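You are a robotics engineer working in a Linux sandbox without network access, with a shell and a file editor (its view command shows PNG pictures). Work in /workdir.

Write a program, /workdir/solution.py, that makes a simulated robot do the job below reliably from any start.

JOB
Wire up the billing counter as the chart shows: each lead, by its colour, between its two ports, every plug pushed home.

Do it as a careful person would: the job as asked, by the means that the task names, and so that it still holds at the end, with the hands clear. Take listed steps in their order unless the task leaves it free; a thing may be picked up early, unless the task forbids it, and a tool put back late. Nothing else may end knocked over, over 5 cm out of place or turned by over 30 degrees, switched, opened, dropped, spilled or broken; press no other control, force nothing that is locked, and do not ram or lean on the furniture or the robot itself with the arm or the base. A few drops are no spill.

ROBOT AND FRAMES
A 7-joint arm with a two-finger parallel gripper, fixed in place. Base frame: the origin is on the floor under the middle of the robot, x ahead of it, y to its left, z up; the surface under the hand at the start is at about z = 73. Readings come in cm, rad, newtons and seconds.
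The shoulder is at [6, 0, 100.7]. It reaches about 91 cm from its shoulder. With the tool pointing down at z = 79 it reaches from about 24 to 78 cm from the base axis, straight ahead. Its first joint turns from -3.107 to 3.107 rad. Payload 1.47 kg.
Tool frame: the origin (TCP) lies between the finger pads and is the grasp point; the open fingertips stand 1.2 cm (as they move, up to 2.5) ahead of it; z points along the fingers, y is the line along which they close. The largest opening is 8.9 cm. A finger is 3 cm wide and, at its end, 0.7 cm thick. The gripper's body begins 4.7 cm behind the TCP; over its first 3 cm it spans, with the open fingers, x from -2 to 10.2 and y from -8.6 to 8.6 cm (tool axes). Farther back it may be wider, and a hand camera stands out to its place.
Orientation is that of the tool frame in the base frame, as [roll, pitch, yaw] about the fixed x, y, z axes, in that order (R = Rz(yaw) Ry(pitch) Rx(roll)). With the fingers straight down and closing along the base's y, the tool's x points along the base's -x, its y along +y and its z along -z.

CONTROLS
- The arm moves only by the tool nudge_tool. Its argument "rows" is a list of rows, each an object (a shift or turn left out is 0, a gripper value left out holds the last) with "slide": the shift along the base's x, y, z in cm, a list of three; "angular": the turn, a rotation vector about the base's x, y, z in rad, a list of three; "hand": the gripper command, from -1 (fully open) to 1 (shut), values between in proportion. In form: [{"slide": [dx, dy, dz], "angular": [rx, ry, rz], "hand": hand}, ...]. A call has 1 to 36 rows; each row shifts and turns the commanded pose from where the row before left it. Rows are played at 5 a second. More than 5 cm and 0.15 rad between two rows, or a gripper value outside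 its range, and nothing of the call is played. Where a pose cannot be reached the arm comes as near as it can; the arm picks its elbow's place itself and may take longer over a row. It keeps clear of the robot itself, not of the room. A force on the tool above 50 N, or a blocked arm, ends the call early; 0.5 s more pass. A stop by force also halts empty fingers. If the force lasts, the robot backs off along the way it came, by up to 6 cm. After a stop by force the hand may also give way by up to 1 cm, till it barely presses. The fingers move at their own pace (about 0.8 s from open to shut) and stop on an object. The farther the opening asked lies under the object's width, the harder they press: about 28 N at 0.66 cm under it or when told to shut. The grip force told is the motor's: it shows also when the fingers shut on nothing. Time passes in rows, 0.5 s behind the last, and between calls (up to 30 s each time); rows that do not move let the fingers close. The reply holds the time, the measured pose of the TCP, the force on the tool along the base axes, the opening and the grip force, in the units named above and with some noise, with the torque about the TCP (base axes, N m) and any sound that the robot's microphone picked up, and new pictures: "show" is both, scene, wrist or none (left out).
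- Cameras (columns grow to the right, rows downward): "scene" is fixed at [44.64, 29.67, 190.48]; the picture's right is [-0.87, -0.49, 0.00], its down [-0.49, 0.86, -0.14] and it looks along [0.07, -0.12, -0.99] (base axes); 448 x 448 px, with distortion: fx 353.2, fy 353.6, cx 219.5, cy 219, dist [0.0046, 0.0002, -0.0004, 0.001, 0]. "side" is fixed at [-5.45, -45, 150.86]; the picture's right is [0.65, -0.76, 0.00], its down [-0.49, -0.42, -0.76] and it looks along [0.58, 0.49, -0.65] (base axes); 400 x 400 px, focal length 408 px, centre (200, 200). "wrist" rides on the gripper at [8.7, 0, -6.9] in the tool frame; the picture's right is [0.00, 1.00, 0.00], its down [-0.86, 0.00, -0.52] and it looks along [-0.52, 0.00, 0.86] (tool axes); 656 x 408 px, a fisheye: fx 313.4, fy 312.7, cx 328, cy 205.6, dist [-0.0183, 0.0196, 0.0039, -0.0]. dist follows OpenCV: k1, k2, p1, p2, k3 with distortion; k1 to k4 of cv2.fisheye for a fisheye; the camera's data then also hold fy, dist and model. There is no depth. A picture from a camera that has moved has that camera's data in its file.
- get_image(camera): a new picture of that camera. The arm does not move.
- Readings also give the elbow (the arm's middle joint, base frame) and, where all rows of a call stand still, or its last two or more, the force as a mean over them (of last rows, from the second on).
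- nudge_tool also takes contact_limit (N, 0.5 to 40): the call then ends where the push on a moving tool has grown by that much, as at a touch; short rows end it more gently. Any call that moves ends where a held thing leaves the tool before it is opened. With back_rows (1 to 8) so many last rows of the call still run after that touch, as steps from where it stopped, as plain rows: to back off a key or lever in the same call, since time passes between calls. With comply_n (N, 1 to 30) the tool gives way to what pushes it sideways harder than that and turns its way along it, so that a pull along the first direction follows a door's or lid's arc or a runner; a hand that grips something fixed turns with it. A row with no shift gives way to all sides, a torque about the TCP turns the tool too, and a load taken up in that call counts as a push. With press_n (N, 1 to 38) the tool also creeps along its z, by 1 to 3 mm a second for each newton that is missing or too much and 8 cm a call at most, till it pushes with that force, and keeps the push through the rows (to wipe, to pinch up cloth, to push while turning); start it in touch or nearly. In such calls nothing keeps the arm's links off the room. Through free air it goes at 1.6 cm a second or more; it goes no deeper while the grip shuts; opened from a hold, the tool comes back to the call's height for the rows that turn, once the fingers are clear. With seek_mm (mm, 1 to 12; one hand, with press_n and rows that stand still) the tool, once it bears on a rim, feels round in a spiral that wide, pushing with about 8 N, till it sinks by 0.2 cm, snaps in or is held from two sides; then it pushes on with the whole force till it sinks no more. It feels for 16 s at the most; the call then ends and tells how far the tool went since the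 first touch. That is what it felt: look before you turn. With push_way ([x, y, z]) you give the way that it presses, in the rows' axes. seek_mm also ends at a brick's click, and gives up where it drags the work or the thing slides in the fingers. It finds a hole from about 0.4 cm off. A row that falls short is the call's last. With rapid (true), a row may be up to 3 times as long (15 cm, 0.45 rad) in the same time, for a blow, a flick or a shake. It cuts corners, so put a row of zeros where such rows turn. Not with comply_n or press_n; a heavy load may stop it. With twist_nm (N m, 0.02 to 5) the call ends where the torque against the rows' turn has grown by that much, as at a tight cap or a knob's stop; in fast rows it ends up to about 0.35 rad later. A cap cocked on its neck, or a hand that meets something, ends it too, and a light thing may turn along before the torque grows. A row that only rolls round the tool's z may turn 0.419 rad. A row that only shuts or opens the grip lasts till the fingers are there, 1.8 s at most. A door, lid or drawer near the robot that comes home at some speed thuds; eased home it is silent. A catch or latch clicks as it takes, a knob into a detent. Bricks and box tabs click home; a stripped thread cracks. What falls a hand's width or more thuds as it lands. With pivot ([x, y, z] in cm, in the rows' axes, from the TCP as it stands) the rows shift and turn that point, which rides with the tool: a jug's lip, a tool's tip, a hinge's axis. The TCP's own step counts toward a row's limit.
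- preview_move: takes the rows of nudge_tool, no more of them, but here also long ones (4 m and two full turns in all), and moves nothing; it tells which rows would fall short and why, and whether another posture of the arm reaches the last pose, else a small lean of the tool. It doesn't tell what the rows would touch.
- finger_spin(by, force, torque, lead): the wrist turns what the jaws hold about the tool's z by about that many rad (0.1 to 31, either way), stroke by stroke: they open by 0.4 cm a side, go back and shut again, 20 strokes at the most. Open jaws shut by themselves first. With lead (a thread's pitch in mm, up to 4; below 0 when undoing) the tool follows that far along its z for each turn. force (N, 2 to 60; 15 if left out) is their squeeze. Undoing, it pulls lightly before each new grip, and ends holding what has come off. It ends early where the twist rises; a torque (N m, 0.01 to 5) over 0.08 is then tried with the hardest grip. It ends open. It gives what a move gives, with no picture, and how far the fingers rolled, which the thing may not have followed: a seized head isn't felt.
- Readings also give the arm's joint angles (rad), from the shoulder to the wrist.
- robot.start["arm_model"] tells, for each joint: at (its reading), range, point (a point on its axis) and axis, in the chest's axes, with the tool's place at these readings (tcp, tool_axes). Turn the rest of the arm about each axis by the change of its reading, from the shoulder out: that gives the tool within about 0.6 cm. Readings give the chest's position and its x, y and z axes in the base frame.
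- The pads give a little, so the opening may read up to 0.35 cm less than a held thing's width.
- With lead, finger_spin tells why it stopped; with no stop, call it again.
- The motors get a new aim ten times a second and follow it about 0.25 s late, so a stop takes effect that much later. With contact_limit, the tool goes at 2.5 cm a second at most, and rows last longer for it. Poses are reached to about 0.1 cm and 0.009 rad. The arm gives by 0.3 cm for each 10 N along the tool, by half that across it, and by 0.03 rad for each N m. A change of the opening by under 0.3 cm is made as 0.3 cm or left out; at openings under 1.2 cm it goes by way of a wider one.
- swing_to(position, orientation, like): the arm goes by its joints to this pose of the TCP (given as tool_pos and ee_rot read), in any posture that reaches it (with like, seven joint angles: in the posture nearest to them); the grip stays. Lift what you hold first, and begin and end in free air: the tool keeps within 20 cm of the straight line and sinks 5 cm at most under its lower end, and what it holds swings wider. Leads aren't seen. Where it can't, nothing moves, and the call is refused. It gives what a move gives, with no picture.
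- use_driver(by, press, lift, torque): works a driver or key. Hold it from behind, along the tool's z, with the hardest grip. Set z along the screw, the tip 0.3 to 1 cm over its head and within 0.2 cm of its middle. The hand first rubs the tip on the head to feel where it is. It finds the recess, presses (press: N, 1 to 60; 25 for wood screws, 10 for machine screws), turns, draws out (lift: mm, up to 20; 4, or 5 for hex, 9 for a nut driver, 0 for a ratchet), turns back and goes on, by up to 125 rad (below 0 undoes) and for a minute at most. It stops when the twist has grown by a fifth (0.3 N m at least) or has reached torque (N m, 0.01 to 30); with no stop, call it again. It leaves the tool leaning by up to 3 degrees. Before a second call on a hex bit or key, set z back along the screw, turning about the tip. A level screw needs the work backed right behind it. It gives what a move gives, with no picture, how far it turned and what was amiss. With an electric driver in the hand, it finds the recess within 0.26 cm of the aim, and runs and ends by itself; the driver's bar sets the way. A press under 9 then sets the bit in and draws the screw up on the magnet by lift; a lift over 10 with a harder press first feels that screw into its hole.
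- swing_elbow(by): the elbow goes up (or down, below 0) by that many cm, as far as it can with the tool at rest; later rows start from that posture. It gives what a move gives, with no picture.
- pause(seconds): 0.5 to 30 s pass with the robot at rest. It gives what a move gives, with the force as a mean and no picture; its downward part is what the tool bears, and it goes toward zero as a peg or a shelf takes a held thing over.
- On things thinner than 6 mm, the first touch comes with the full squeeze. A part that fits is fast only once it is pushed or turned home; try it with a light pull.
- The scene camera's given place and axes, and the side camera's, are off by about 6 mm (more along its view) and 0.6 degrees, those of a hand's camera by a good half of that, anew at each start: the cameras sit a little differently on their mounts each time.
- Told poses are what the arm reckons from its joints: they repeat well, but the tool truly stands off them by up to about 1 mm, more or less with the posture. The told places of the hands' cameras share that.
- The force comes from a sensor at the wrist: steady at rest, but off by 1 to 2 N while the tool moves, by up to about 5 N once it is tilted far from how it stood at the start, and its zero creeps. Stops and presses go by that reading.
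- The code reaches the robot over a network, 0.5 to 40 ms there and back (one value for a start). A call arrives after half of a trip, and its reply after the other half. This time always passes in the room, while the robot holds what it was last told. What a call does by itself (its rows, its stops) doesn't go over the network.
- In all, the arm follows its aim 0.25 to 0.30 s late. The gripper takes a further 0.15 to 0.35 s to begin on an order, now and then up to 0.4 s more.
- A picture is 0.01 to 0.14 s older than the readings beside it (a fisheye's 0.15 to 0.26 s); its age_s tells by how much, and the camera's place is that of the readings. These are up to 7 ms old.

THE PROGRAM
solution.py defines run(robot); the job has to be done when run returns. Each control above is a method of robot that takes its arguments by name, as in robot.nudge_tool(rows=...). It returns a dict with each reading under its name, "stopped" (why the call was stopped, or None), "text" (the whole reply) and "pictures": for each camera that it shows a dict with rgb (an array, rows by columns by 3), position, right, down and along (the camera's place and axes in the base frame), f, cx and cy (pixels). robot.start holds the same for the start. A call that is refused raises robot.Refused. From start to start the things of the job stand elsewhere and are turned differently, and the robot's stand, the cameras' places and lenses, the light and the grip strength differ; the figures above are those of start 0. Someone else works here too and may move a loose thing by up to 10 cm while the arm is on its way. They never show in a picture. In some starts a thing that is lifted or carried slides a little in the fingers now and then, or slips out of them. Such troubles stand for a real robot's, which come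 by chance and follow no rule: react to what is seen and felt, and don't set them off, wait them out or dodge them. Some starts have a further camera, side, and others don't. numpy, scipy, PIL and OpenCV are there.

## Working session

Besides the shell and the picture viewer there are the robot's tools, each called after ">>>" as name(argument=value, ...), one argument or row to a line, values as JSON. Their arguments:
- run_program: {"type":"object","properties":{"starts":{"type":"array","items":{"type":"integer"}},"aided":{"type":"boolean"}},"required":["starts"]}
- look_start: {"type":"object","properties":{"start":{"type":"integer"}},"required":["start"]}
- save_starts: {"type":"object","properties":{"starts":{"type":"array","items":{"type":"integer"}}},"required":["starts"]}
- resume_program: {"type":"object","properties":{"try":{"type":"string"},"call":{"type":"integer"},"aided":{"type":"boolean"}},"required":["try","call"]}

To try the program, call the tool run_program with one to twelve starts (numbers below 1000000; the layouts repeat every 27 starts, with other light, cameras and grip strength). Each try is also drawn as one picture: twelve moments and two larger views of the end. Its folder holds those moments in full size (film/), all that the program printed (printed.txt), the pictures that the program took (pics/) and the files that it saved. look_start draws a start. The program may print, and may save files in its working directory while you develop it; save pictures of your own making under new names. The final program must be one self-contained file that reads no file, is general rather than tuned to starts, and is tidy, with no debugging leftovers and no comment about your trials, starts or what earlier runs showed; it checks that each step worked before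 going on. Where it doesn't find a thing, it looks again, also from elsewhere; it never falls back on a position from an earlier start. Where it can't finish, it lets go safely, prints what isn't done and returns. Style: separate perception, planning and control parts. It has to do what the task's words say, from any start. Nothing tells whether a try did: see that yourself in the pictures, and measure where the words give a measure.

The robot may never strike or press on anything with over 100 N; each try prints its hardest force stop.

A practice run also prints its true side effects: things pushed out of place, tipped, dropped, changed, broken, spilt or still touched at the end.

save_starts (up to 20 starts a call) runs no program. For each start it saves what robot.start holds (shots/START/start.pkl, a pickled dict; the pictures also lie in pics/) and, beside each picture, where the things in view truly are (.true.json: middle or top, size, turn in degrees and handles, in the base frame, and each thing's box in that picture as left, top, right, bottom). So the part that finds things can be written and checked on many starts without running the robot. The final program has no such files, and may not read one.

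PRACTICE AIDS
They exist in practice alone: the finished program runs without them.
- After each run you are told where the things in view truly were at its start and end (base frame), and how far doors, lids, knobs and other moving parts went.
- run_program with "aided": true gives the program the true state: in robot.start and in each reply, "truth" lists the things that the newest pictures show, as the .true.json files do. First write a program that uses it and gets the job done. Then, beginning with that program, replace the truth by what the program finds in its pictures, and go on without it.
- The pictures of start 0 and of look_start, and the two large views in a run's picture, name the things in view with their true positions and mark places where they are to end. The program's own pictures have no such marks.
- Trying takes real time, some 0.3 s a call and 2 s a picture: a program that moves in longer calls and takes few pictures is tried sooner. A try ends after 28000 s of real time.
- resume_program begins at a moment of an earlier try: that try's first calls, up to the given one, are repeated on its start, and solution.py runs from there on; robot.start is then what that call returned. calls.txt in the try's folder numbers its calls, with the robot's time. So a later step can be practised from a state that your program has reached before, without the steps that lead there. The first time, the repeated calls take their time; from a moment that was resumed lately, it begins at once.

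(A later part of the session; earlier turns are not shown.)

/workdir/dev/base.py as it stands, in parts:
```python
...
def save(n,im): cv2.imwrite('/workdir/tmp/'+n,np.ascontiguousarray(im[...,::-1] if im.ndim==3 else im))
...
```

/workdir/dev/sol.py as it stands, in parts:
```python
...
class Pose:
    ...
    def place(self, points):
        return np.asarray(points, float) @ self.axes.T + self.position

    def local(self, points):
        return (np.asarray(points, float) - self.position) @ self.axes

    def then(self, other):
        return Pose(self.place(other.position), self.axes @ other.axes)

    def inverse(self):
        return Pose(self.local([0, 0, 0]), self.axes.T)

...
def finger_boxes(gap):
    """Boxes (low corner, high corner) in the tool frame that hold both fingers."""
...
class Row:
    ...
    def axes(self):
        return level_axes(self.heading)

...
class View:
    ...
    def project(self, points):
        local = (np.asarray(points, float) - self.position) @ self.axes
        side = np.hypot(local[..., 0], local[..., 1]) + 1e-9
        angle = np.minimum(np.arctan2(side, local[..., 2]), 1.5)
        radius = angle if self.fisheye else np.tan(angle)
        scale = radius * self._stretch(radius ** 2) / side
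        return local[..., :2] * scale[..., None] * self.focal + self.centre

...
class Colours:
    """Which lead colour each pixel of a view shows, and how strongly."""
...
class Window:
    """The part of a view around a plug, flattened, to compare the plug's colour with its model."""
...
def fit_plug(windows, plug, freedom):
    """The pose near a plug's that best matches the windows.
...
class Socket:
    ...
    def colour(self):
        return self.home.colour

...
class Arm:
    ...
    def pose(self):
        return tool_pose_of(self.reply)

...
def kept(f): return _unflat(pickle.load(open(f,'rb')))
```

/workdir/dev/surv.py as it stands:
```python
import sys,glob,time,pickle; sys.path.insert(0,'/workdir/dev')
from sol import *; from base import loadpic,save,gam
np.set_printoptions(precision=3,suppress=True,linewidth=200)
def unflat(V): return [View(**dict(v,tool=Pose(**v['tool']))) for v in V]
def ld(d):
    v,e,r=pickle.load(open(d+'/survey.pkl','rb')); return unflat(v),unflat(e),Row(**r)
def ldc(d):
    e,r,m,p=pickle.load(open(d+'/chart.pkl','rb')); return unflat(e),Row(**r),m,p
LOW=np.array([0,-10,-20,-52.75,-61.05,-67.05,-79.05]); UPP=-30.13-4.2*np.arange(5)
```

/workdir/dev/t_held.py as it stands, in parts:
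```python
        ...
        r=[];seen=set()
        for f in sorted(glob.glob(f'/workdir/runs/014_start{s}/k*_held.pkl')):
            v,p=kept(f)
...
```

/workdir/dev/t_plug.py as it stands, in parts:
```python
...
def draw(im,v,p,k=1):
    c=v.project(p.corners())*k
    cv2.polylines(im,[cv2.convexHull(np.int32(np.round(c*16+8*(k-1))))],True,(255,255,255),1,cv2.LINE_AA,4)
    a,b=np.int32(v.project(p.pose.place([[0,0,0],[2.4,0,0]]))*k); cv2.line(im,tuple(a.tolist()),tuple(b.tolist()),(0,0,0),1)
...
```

View /workdir/tmp/s.png

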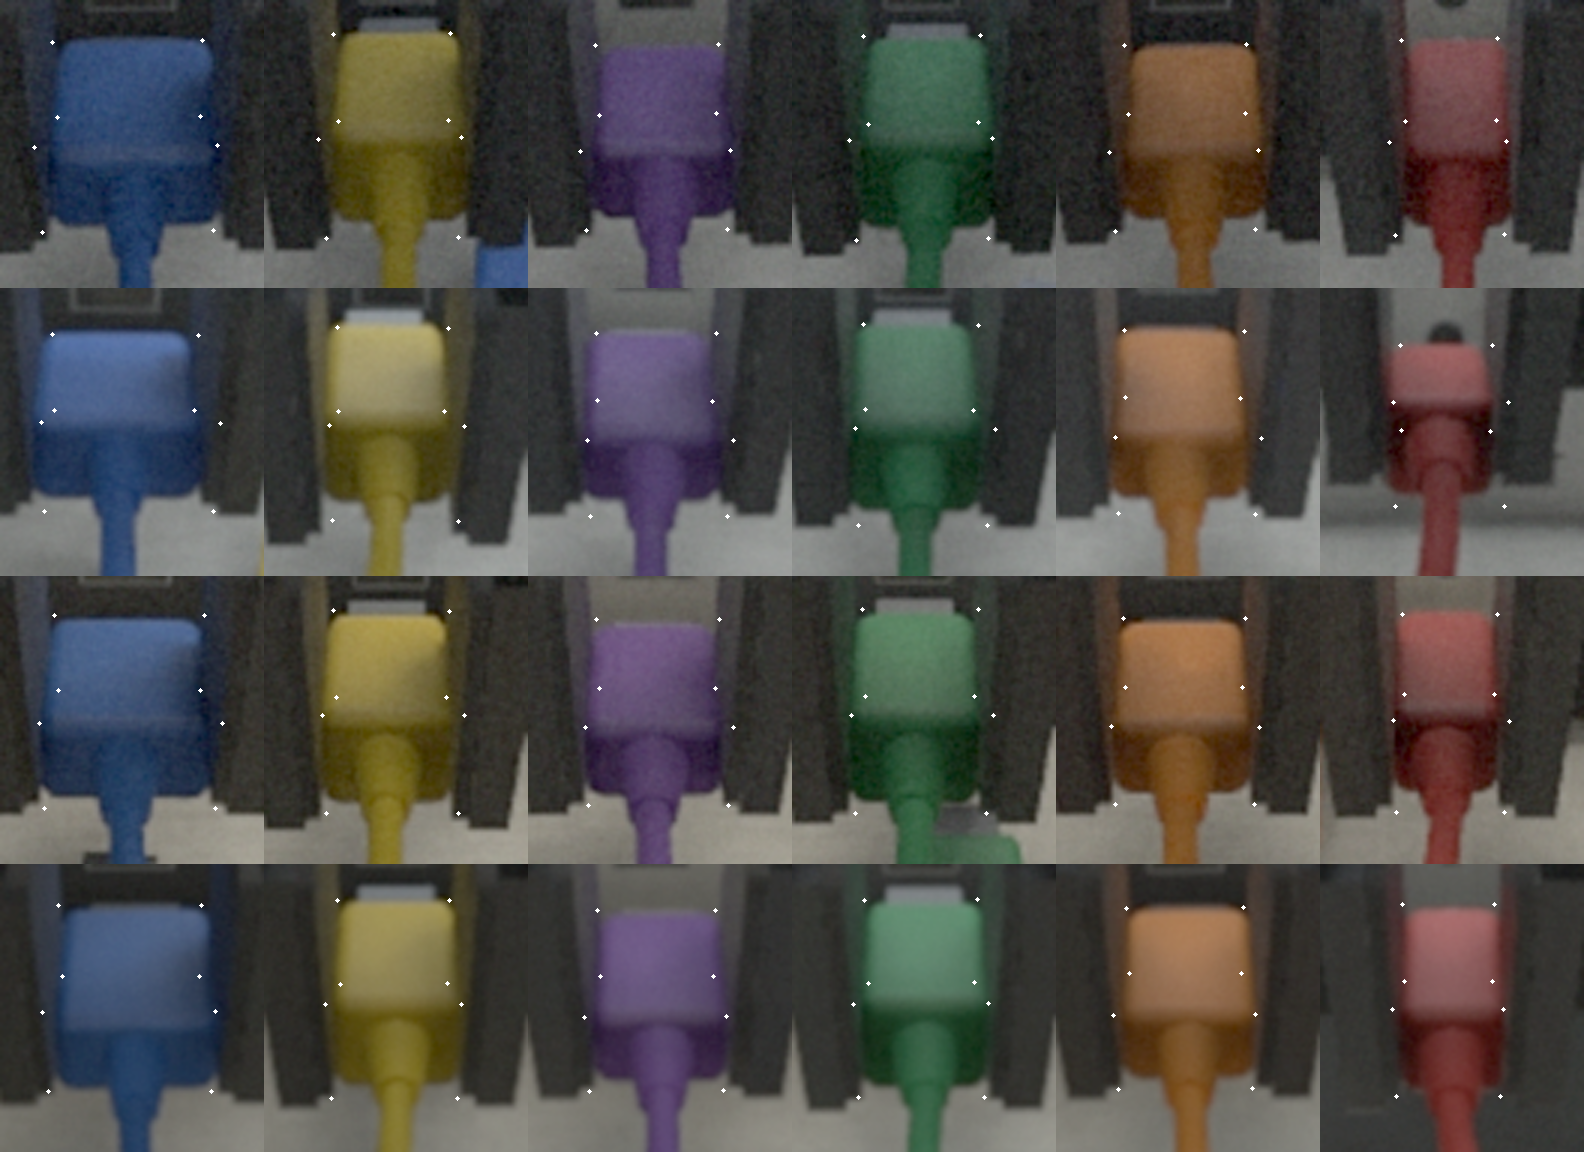

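```bash
cd /workdir/dev; cat > t_held2.py <<'E'
from surv import *
for s in (0,1,2,4):
    F=sorted(glob.glob(f'/workdir/runs/014_start{s}/k*_shut.pkl')+glob.glob(f'/workdir/runs/014_start{s}/k*_held.pkl'))
    out=[]
    for f in F:
        v,p=kept(f); C=Colours(v)
        if 'shut' in f:
            q=fit_plug([Window(C,p,True)],p,(0.3,0.1,0,0,0.05,0)); d0=p.pose.local(q.pose.position); rel=p.pose.inverse().then(q.pose); p0=math.asin(rel.axes[2,0]); f0=q.fit
        else:
            p=replace(p,pose=p.pose.then(rel)); q=fit_plug([Window(C,p,True)],p,(0,0.1,0.3,0,0.05,0)); r=p.pose.inverse().then(q.pose)
            out.append(f"{p.colour[:3]} x{d0[0]:5.2f} y{d0[1]:5.2f} p{p0:5.2f} f{f0:.2f}|y{r.position[1]:5.2f} z{r.position[2]:5.2f} p{math.asin(r.axes[2,0]):5.2f} f{q.fit:.2f}")
    print(s); print('\n'.join('    '.join(out[i:i+3]) for i in range(0,len(out),3)))
E
python3 t_held2.py
```

```text
0
blu x 0.01 y-0.10 p 0.01 f0.73|y-0.01 z 0.02 p 0.06 f0.74    yel x-0.04 y-0.07 p 0.03 f0.77|y-0.02 z 0.06 p-0.00 f0.77    pur x-0.04 y-0.04 p 0.03 f0.83|y-0.04 z 0.04 p-0.01 f0.83
gre x-0.01 y-0.08 p 0.05 f0.82|y 0.04 z-0.01 p-0.00 f0.84    gre x 0.19 y-0.09 p 0.07 f0.77|y 0.02 z-0.00 p-0.02 f0.83    ora x-0.05 y-0.05 p 0.02 f0.79|y-0.07 z 0.04 p 0.00 f0.82
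red x-0.08 y-0.00 p 0.05 f0.75|y-0.10 z-0.01 p 0.05 f0.82    blu x-0.03 y 0.02 p-0.01 f0.81|y-0.10 z 0.06 p 0.07 f0.73    yel x-0.11 y-0.02 p 0.04 f0.82|y-0.01 z 0.02 p 0.00 f0.76
pur x-0.04 y-0.12 p 0.02 f0.82|y 0.07 z-0.01 p 0.02 f0.79    red x 0.07 y 0.01 p 0.06 f0.63|y-0.10 z-0.05 p-0.01 f0.72    ora x-0.08 y-0.13 p 0.03 f0.63|y-0.02 z 0.01 p-0.02 f0.68
1
blu x 0.01 y 0.11 p 0.01 f0.80|y 0.06 z 0.09 p 0.00 f0.78    yel x 0.07 y 0.08 p 0.06 f0.70|y 0.03 z 0.05 p-0.03 f0.72    pur x-0.03 y 0.12 p 0.03 f0.84|y-0.00 z 0.07 p-0.01 f0.87
gre x-0.03 y 0.12 p 0.03 f0.84|y 0.00 z 0.03 p 0.01 f0.87    gre x 0.02 y 0.05 p 0.07 f0.72|y 0.05 z-0.05 p-0.01 f0.88    ora x-0.03 y 0.12 p 0.04 f0.83|y-0.01 z 0.08 p-0.00 f0.84
red x 0.09 y 0.10 p 0.03 f0.71|y 0.03 z-0.02 p 0.02 f0.82    pur x-0.07 y 0.11 p 0.02 f0.84|y 0.00 z 0.03 p 0.04 f0.83    ora x 0.07 y 0.09 p 0.06 f0.77|y-0.00 z 0.09 p 0.01 f0.82
2
blu x-0.01 y 0.05 p-0.01 f0.84|y 0.00 z 0.02 p-0.00 f0.77    yel x-0.07 y 0.04 p 0.02 f0.76|y 0.04 z-0.00 p-0.00 f0.75    pur x-0.07 y 0.09 p 0.01 f0.84|y-0.01 z 0.02 p-0.01 f0.87
pur x-0.07 y 0.09 p 0.01 f0.84|y-0.03 z 0.02 p-0.00 f0.87    gre x 0.02 y 0.08 p 0.00 f0.81|y 0.01 z-0.02 p 0.02 f0.76    gre x 0.66 y 0.06 p 0.19 f0.63|y 0.06 z-0.11 p-0.11 f0.61
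gre x 0.00 y 0.05 p-0.03 f0.68|y 0.02 z-0.06 p 0.02 f0.80    ora x-0.05 y 0.10 p 0.01 f0.78|y-0.04 z 0.00 p 0.01 f0.75    red x-0.01 y 0.05 p 0.10 f0.81|y 0.05 z 0.03 p-0.01 f0.80
blu x-0.02 y 0.09 p 0.00 f0.63|y 0.00 z 0.00 p-0.00 f0.66    yel x-0.01 y 0.11 p-0.00 f0.59|y-0.00 z 0.21 p-0.17 f0.74    pur x-0.02 y 0.12 p-0.01 f0.77|y-0.03 z 0.00 p 0.02 f0.83
4
blu x 0.01 y-0.03 p-0.01 f0.82|y-0.06 z-0.04 p 0.05 f0.76    yel x-0.09 y-0.04 p 0.05 f0.78|y 0.01 z 0.04 p-0.00 f0.74    pur x-0.05 y-0.04 p 0.01 f0.85|y-0.03 z 0.01 p 0.02 f0.86
gre x-0.08 y-0.07 p 0.04 f0.86|y 0.03 z 0.03 p-0.01 f0.84    gre x-0.02 y-0.00 p 0.03 f0.63|y-0.06 z 0.02 p 0.01 f0.83    ora x-0.01 y-0.08 p 0.04 f0.79|y 0.03 z 0.01 p 0.00 f0.78
blu x-0.04 y-0.07 p-0.02 f0.82|y 0.05 z-0.04 p 0.04 f0.74    yel x-0.16 y-0.05 p 0.05 f0.65|y-0.02 z 0.01 p 0.00 f0.67    pur x-0.04 y-0.06 p 0.01 f0.79|y-0.05 z-0.09 p 0.09 f0.81
red x-0.52 y-0.05 p 0.29 f0.83|y-0.05 z 0.18 p-0.19 f0.73    ora x-0.02 y-0.07 p 0.04 f0.80|y 0.02 z-0.11 p-0.03 f0.80
```

```bash
cd /workdir; cat > dev/lg.sh <<'E'
#!/bin/bash
# lg.sh run pattern [n] : log of socket blocks matching pattern
awk -v pat="$2" '/^socket/{on=($0~pat)} on' /workdir/runs/$1/log.txt | sed "s/'push_way': \[[^]]*\]//; s/'pivot': \[[^]]*\]//; s/np.True_/True/; s/np.False_/False/; s/000000000000[0-9]*//g; s/'contact_limit'/lim/; s/'show': 'wrist'/show/; s/stopped in row/@/; s/the force on the tool changed by as much.*/TOUCH/" | cut -c1-${3:-170}
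E
chmod +x dev/lg.sh; dev/lg.sh 014_start1 "blue plug of the upper.* 0 |yellow plug of the upper.* 0 |red plug of the upper.* 0 "; dev/lg.sh 014_start4 "yellow plug of the upper.* [01] "
```

```text
socket the blue plug of the upper row 24.4 0 439.5
   play 5 {} t441.3 p[ 40.07 -24.34  97.01] q[-1.03 -0.37  0.3   2.47  0.48  0.81  2.11] F[-0.6  0.2  0.3] g2.4  
   swing 1 t447.0 p[39.9  39.54 96.94] q[ 0.83  0.17  0.04  1.83 -0.01  1.15 -2.28] F[-0.6 -0.1  0.4] g2.4  
   play 4 {show} t449.1 p[39.9  39.54 96.95] q[ 0.83  0.17  0.04  1.82 -0.01  1.15 -2.28] F[-0.6 -0.1  0.4] g8.84  
    kept k038_plug.pkl
  plug [-14.07  36.53   0.65] -0.78 0.89 cord 26 (True, 1.4, 2.2, 3.8, 1, 0.25)
   play 13 {show} t453.1 p[46.49 37.54 82.01] q[ 0.9   0.46 -0.07  1.88 -0.3   0.83 -1.33] F[-0.3 -0.1  0.4] g3.81  
    kept k039_plug.pkl
  plug [-14.49  36.81   0.65] 2.19 0.68 cord 0 (False, 6.5, 2.2, 3.8, -1, 0.25)
   play 5 {} t455.3 p[39.88 37.54 97.04] q[ 0.94  0.14 -0.    1.87 -0.27  1.18 -1.31] F[-0.6 -0.4  0.6] g3.81  
   swing -1 t460.8 p[39.91 36.95 97.02] q[ 0.85  0.1  -0.02  1.91  0.    1.13  2.99] F[-0.5  0.   0.1] g3.81  
   play 16 {show} t464.6 p[47.62 35.92 81.93] q[0.58 0.45 0.06 1.9  0.32 0.82 1.36] F[-0.1  0.1  0. ] g3.81  
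    kept k040_plug.pkl
  plug [-14.32  36.79   0.65] -0.78 0.84 cord 26 (True, 2.2, 2.2, 3.8, 1, 0.25)
   play 5 {} t467.6 p[39.94 35.84 96.96] q[0.62 0.06 0.08 1.98 0.28 1.09 1.53] F[-0.3  0.1  0. ] g3.81  
   swing 1 t472.6 p[39.98 36.8  97.03] q[ 0.71  0.1   0.12  1.91 -0.01  1.13 -2.32] F[-0.4  0.   0.5] g3.81  
   play 13 {show} t475.8 p[45.65 38.34 81.96] q[ 0.9   0.47 -0.05  1.87 -0.31  0.85 -1.29] F[-0.4 -0.3  0.6] g3.81  
    kept k041_plug.pkl
  plug [-14.47  36.78   0.65] 2.2 0.7 cord 0 (False, 6.5, 2.2, 3.8, -1, 0.25)
TROUBLE the blue plug was not where it had been seen
   play 1 {} t477.5 p[45.65 38.34 81.98] q[ 0.9   0.47 -0.05  1.87 -0.31  0.85 -1.29] F[-0.6 -0.4  0.5] g5.0  
socket the yellow plug of the upper row 20.2 0 546.4
   play 5 {} t548.1 p[39.92 38.29 97.01] q[ 0.82  0.16  0.14  1.84 -0.29  1.19 -1.3 ] F[-0.5  0.   0.4] g5.03  
   swing 1 t549.8 p[39.96 45.05 97.06] q[ 0.95  0.32 -0.03  1.62  0.01  1.21 -2.23] F[-0.5 -0.1 -0.1] g5.03  
   play 4 {show} t551.8 p[39.95 45.04 97.04] q[ 0.95  0.32 -0.03  1.62  0.01  1.2  -2.23] F[-0.5 -0.2 -0.1] g8.84  
    kept k050_plug.pkl
  plug [-3.8  58.54  0.75] -0.21 0.85 cord 26 (False, 36.7, 0.4, 1.6, 1, 0.0)
   play 10 {show} t554.9 p[45.41 59.06 90.2 ] q[ 0.98  1.19  0.02  0.37 -0.02  1.58 -2.34] F[-0.4  0.   0.2] g3.52  
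TROUBLE a pose was out of the arm's reach
   play 1 {} t556.1 p[45.45 59.02 90.19] q[ 0.98  1.19  0.02  0.38 -0.02  1.57 -2.34] F[-0.2  0.1 -0.2] g4.73  
socket the red plug of the upper row 7.6 0 663.4
   play 5 {} t665.1 p[39.86 16.04 97.03] q[ 0.41 -0.55  0.1   2.64 -0.17  0.75 -2.53] F[-0.3 -0.2 -0.2] g2.81  
   swing 1 t666.6 p[40.   -9.14 97.04] q[-0.23 -0.4  -0.03  2.42 -0.01  1.12 -2.98] F[0.  0.5 0.4] g2.81  
   play 4 {show} t668.7 p[40.02 -9.12 97.05] q[-0.22 -0.4  -0.04  2.42 -0.01  1.12 -2.98] F[-0.2  0.2  0. ] g8.87  
   play 2 {} t669.8 p[40.   -9.11 96.93] q[-0.22 -0.4  -0.04  2.43 -0.01  1.11 -2.98] F[ 0.   0.2 -0.1] g8.87  
   swing 1 t670.6 p[40.   -3.02 96.97] q[-0.12 -0.44  0.03  2.46  0.01  1.12 -3.  ] F[-0.7 -0.2 -0.1] g8.87  
   play 4 {show} t672.0 p[39.99 -3.07 96.95] q[-0.12 -0.44  0.03  2.46  0.01  1.12 -3.  ] F[-0.4 -0.3 -0.2] g8.87  
    kept k059_plug.pkl
  plug [-9.02 -6.04  0.7 ] 0.14 0.85 cord 5 (True, 27.2, 1.4, 3.0, -1, 0.34)
   play 2 {} t673.2 p[39.99 -3.07 97.08] q[-0.12 -0.44  0.03  2.45  0.01  1.13 -3.  ] F[-0.6 -0.3 -0.1] g8.87  
   swing -1 t680.5 p[40.  -5.9 97. ] q[-0.2  -0.43  0.02  2.45  0.01  1.12  2.96] F[-0.6  0.   0. ] g8.87  
   play 9 {show} t683.9 p[51.15 -6.22 82.05] q[-0.1   0.08 -0.02  2.55  0.43  0.2   2.48] F[-0.3  0.   0.2] g3.52  
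TROUBLE the red plug was not where it had been seen
   play 1 {} t685.5 p[51.15 -6.23 82.05] q[-0.1   0.08 -0.02  2.55  0.43  0.2   2.48] F[-0.3  0.   0.1] g4.73  
socket the yellow plug of the upper row 15.1 0 518.3
   play 4 {} t519.8 p[39.95 19.27 97.07] q[ 0.59 -0.48  0.01  2.58 -0.28  0.76 -2.37] F[ 0.7 -2.  -0.1] g3.19  
   swing 1 t521.7 p[39.95 45.07 97.01] q[ 0.94  0.32 -0.02  1.62  0.01  1.2  -2.22] F[-0.2 -0.2  0. ] g3.19  
   play 4 {show} t524.0 p[40.   44.97 97.  ] q[ 0.94  0.32 -0.02  1.63  0.01  1.2  -2.22] F[ 0.2 -0.1  0.3] g8.88  
    kept k047_plug.pkl
  plug [-10.1   41.67   0.75] 0.82 0.77 cord 26 (False, 8.5, 1.7, 2.6, -1, 0.25)
   play 2 {} t525.2 p[40.01 44.97 97.  ] q[ 0.94  0.32 -0.02  1.63  0.01  1.2  -2.22] F[0.1 0.  0.2] g8.88  
   swing -1 t531.8 p[40.07 41.66 96.96] q[ 0.93  0.23 -0.05  1.75  0.01  1.16  2.99] F[0.1 0.1 0.3] g8.88  
   play 9 {show} t534.9 p[47.12 42.5  82.01] q[ 1.02  0.46 -0.23  1.97  0.22  0.48  2.97] F[ 0.  -0.6 -0.2] g3.53  
    kept k048_plug.pkl
  plug [-10.08  41.84   0.75] 0.82 0.85 cord 9 (False, 11.6, 0.4, 1.6, 1, 0.0)
   play 5 {} t536.8 p[39.98 42.56 97.  ] q[ 2.03  0.19 -1.18  2.01  0.23  0.81  3.06] F[-0.1 -0.8 -0.3] g3.53  
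   swing 1 t543.4 p[40.   41.8  97.01] q[ 0.87  0.23  0.02  1.75 -0.01  1.17 -2.25] F[ 0.  -0.2  0.2] g3.53  
   play 12 {show} t546.3 p[42.86 38.29 81.48] q[ 0.72  0.4   0.09  1.98 -0.05  0.76 -3.02] F[0.2 0.  0.4] g3.53  
    kept k049_plug.pkl
  plug [-10.08  41.83   0.75] 0.82 0.83 cord 26 (False, 11.6, 0.4, 1.6, 1, 0.0)
   play 1 {lim: 12} t548.6 p[42.89 38.34 78.04] q[ 0.72  0.48  0.09  1.98 -0.07  0.69 -3.01] F[ 0.  -0.3  0.2] g1.61  
   play 5 {lim: 6} t550.1 p[42.86 38.23 75.59] q[ 0.67  0.53  0.14  2.   -0.13  0.62 -2.97] F[0.1 0.  0.3] g1.61  
   play 1 {} t551.5 p[42.87 38.19 75.56] q[ 0.67  0.53  0.14  2.   -0.13  0.62 -2.97] F[ 0.2 -0.2  0.1] g0.31  
   play 8 {lim: 12} t556.5 p[39.14 44.06 77.41] q[ 0.8   0.54  0.13  1.9  -0.11  0.71 -2.59] F[ 2.7 -3.8  1.4] g0.29 @ 7: TOUCH
TROUBLE the lead caught on something
   play 1 {lim: 10} t557.2 p[39.05 44.02 77.31] q[ 0.8   0.54  0.14  1.91 -0.11  0.7  -2.6 ] F[ 3.4 -3.   1.2] g0.29  
   play 2 {lim: 5} t558.3 p[39.24 43.87 76.05] q[ 0.8   0.56  0.13  1.91 -0.12  0.67 -2.6 ] F[ 4.8 -4.7  2.7] g0.29  
   play 1 {} t561.0 p[39.47 43.62 76.09] q[ 0.79  0.56  0.13  1.91 -0.12  0.67 -2.6 ] F[ 1.6 -1.7  1. ] g2.04  
socket the yellow plug of the upper row 15.1 1 561.0
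   play 6 {} t562.8 p[39.1  44.37 96.76] q[ 0.74  0.28  0.22  1.69 -0.06  1.17 -2.64] F[-0.3 -0.2  0.2] g1.99  
TROUBLE a pose was out of the arm's reach
   play 1 {} t563.9 p[39.34 44.22 96.81] q[ 0.73  0.28  0.22  1.69 -0.06  1.18 -2.63] F[ 0.  -0.3  0.2] g3.19  
```

```bash
cd /workdir/dev; cat > kv.py <<'E'
from surv import *
from t_plug import draw
# kv.py cols scale run:k ...   shows kept views
cols,sc=int(sys.argv[1]),float(sys.argv[2]); ims=[]
for a in sys.argv[3:]:
    run,ks=a.split(':')
    for k in ks.split(','):
        if k.startswith('p'):
            f=glob.glob(f'/workdir/runs/{run}/pics/{int(k[1:]):03d}_*.png')[0]; im=gam(cv2.imread(f)[...,::-1]); im=cv2.resize(im,(int(656*sc),int(408*sc)),interpolation=cv2.INTER_CUBIC)
        else:
            f=glob.glob(f'/workdir/runs/{run}/k{int(k):03d}_*.pkl')[0]; o=kept(f); v=o[0]
            im=cv2.resize(gam(v.rgb),(int(656*sc),int(408*sc)),interpolation=cv2.INTER_CUBIC)
            for p in o[1:]:
                if isinstance(p,Plug): draw(im,v,p,sc)
                if isinstance(p,Grasp):
                    for lo,hi in finger_boxes(p.opening)[:2]:
                        q=v.project(p.tool.place([[lo[0],lo[1],hi[2]],[hi[0],lo[1],hi[2]],[hi[0],hi[1],hi[2]],[lo[0],hi[1],hi[2]]]))*sc
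                        cv2.polylines(im,[np.int32(q)],True,(0,255,255) if p.direct else (255,0,255),1,cv2.LINE_AA)
        im=np.ascontiguousarray(im[::-1,::-1]); cv2.putText(im,f'{run} {k}',(5,15),0,0.5,(255,255,0),1); ims.append(im)
while len(ims)%cols: ims.append(ims[0]*0)
save('s.png',np.vstack([np.hstack(ims[i:i+cols]) for i in range(0,len(ims),cols)]))
E
python3 kv.py 2 1.15 014_start1:38,39,50,59 014_start4:47,49
```

```text
(no output)
```

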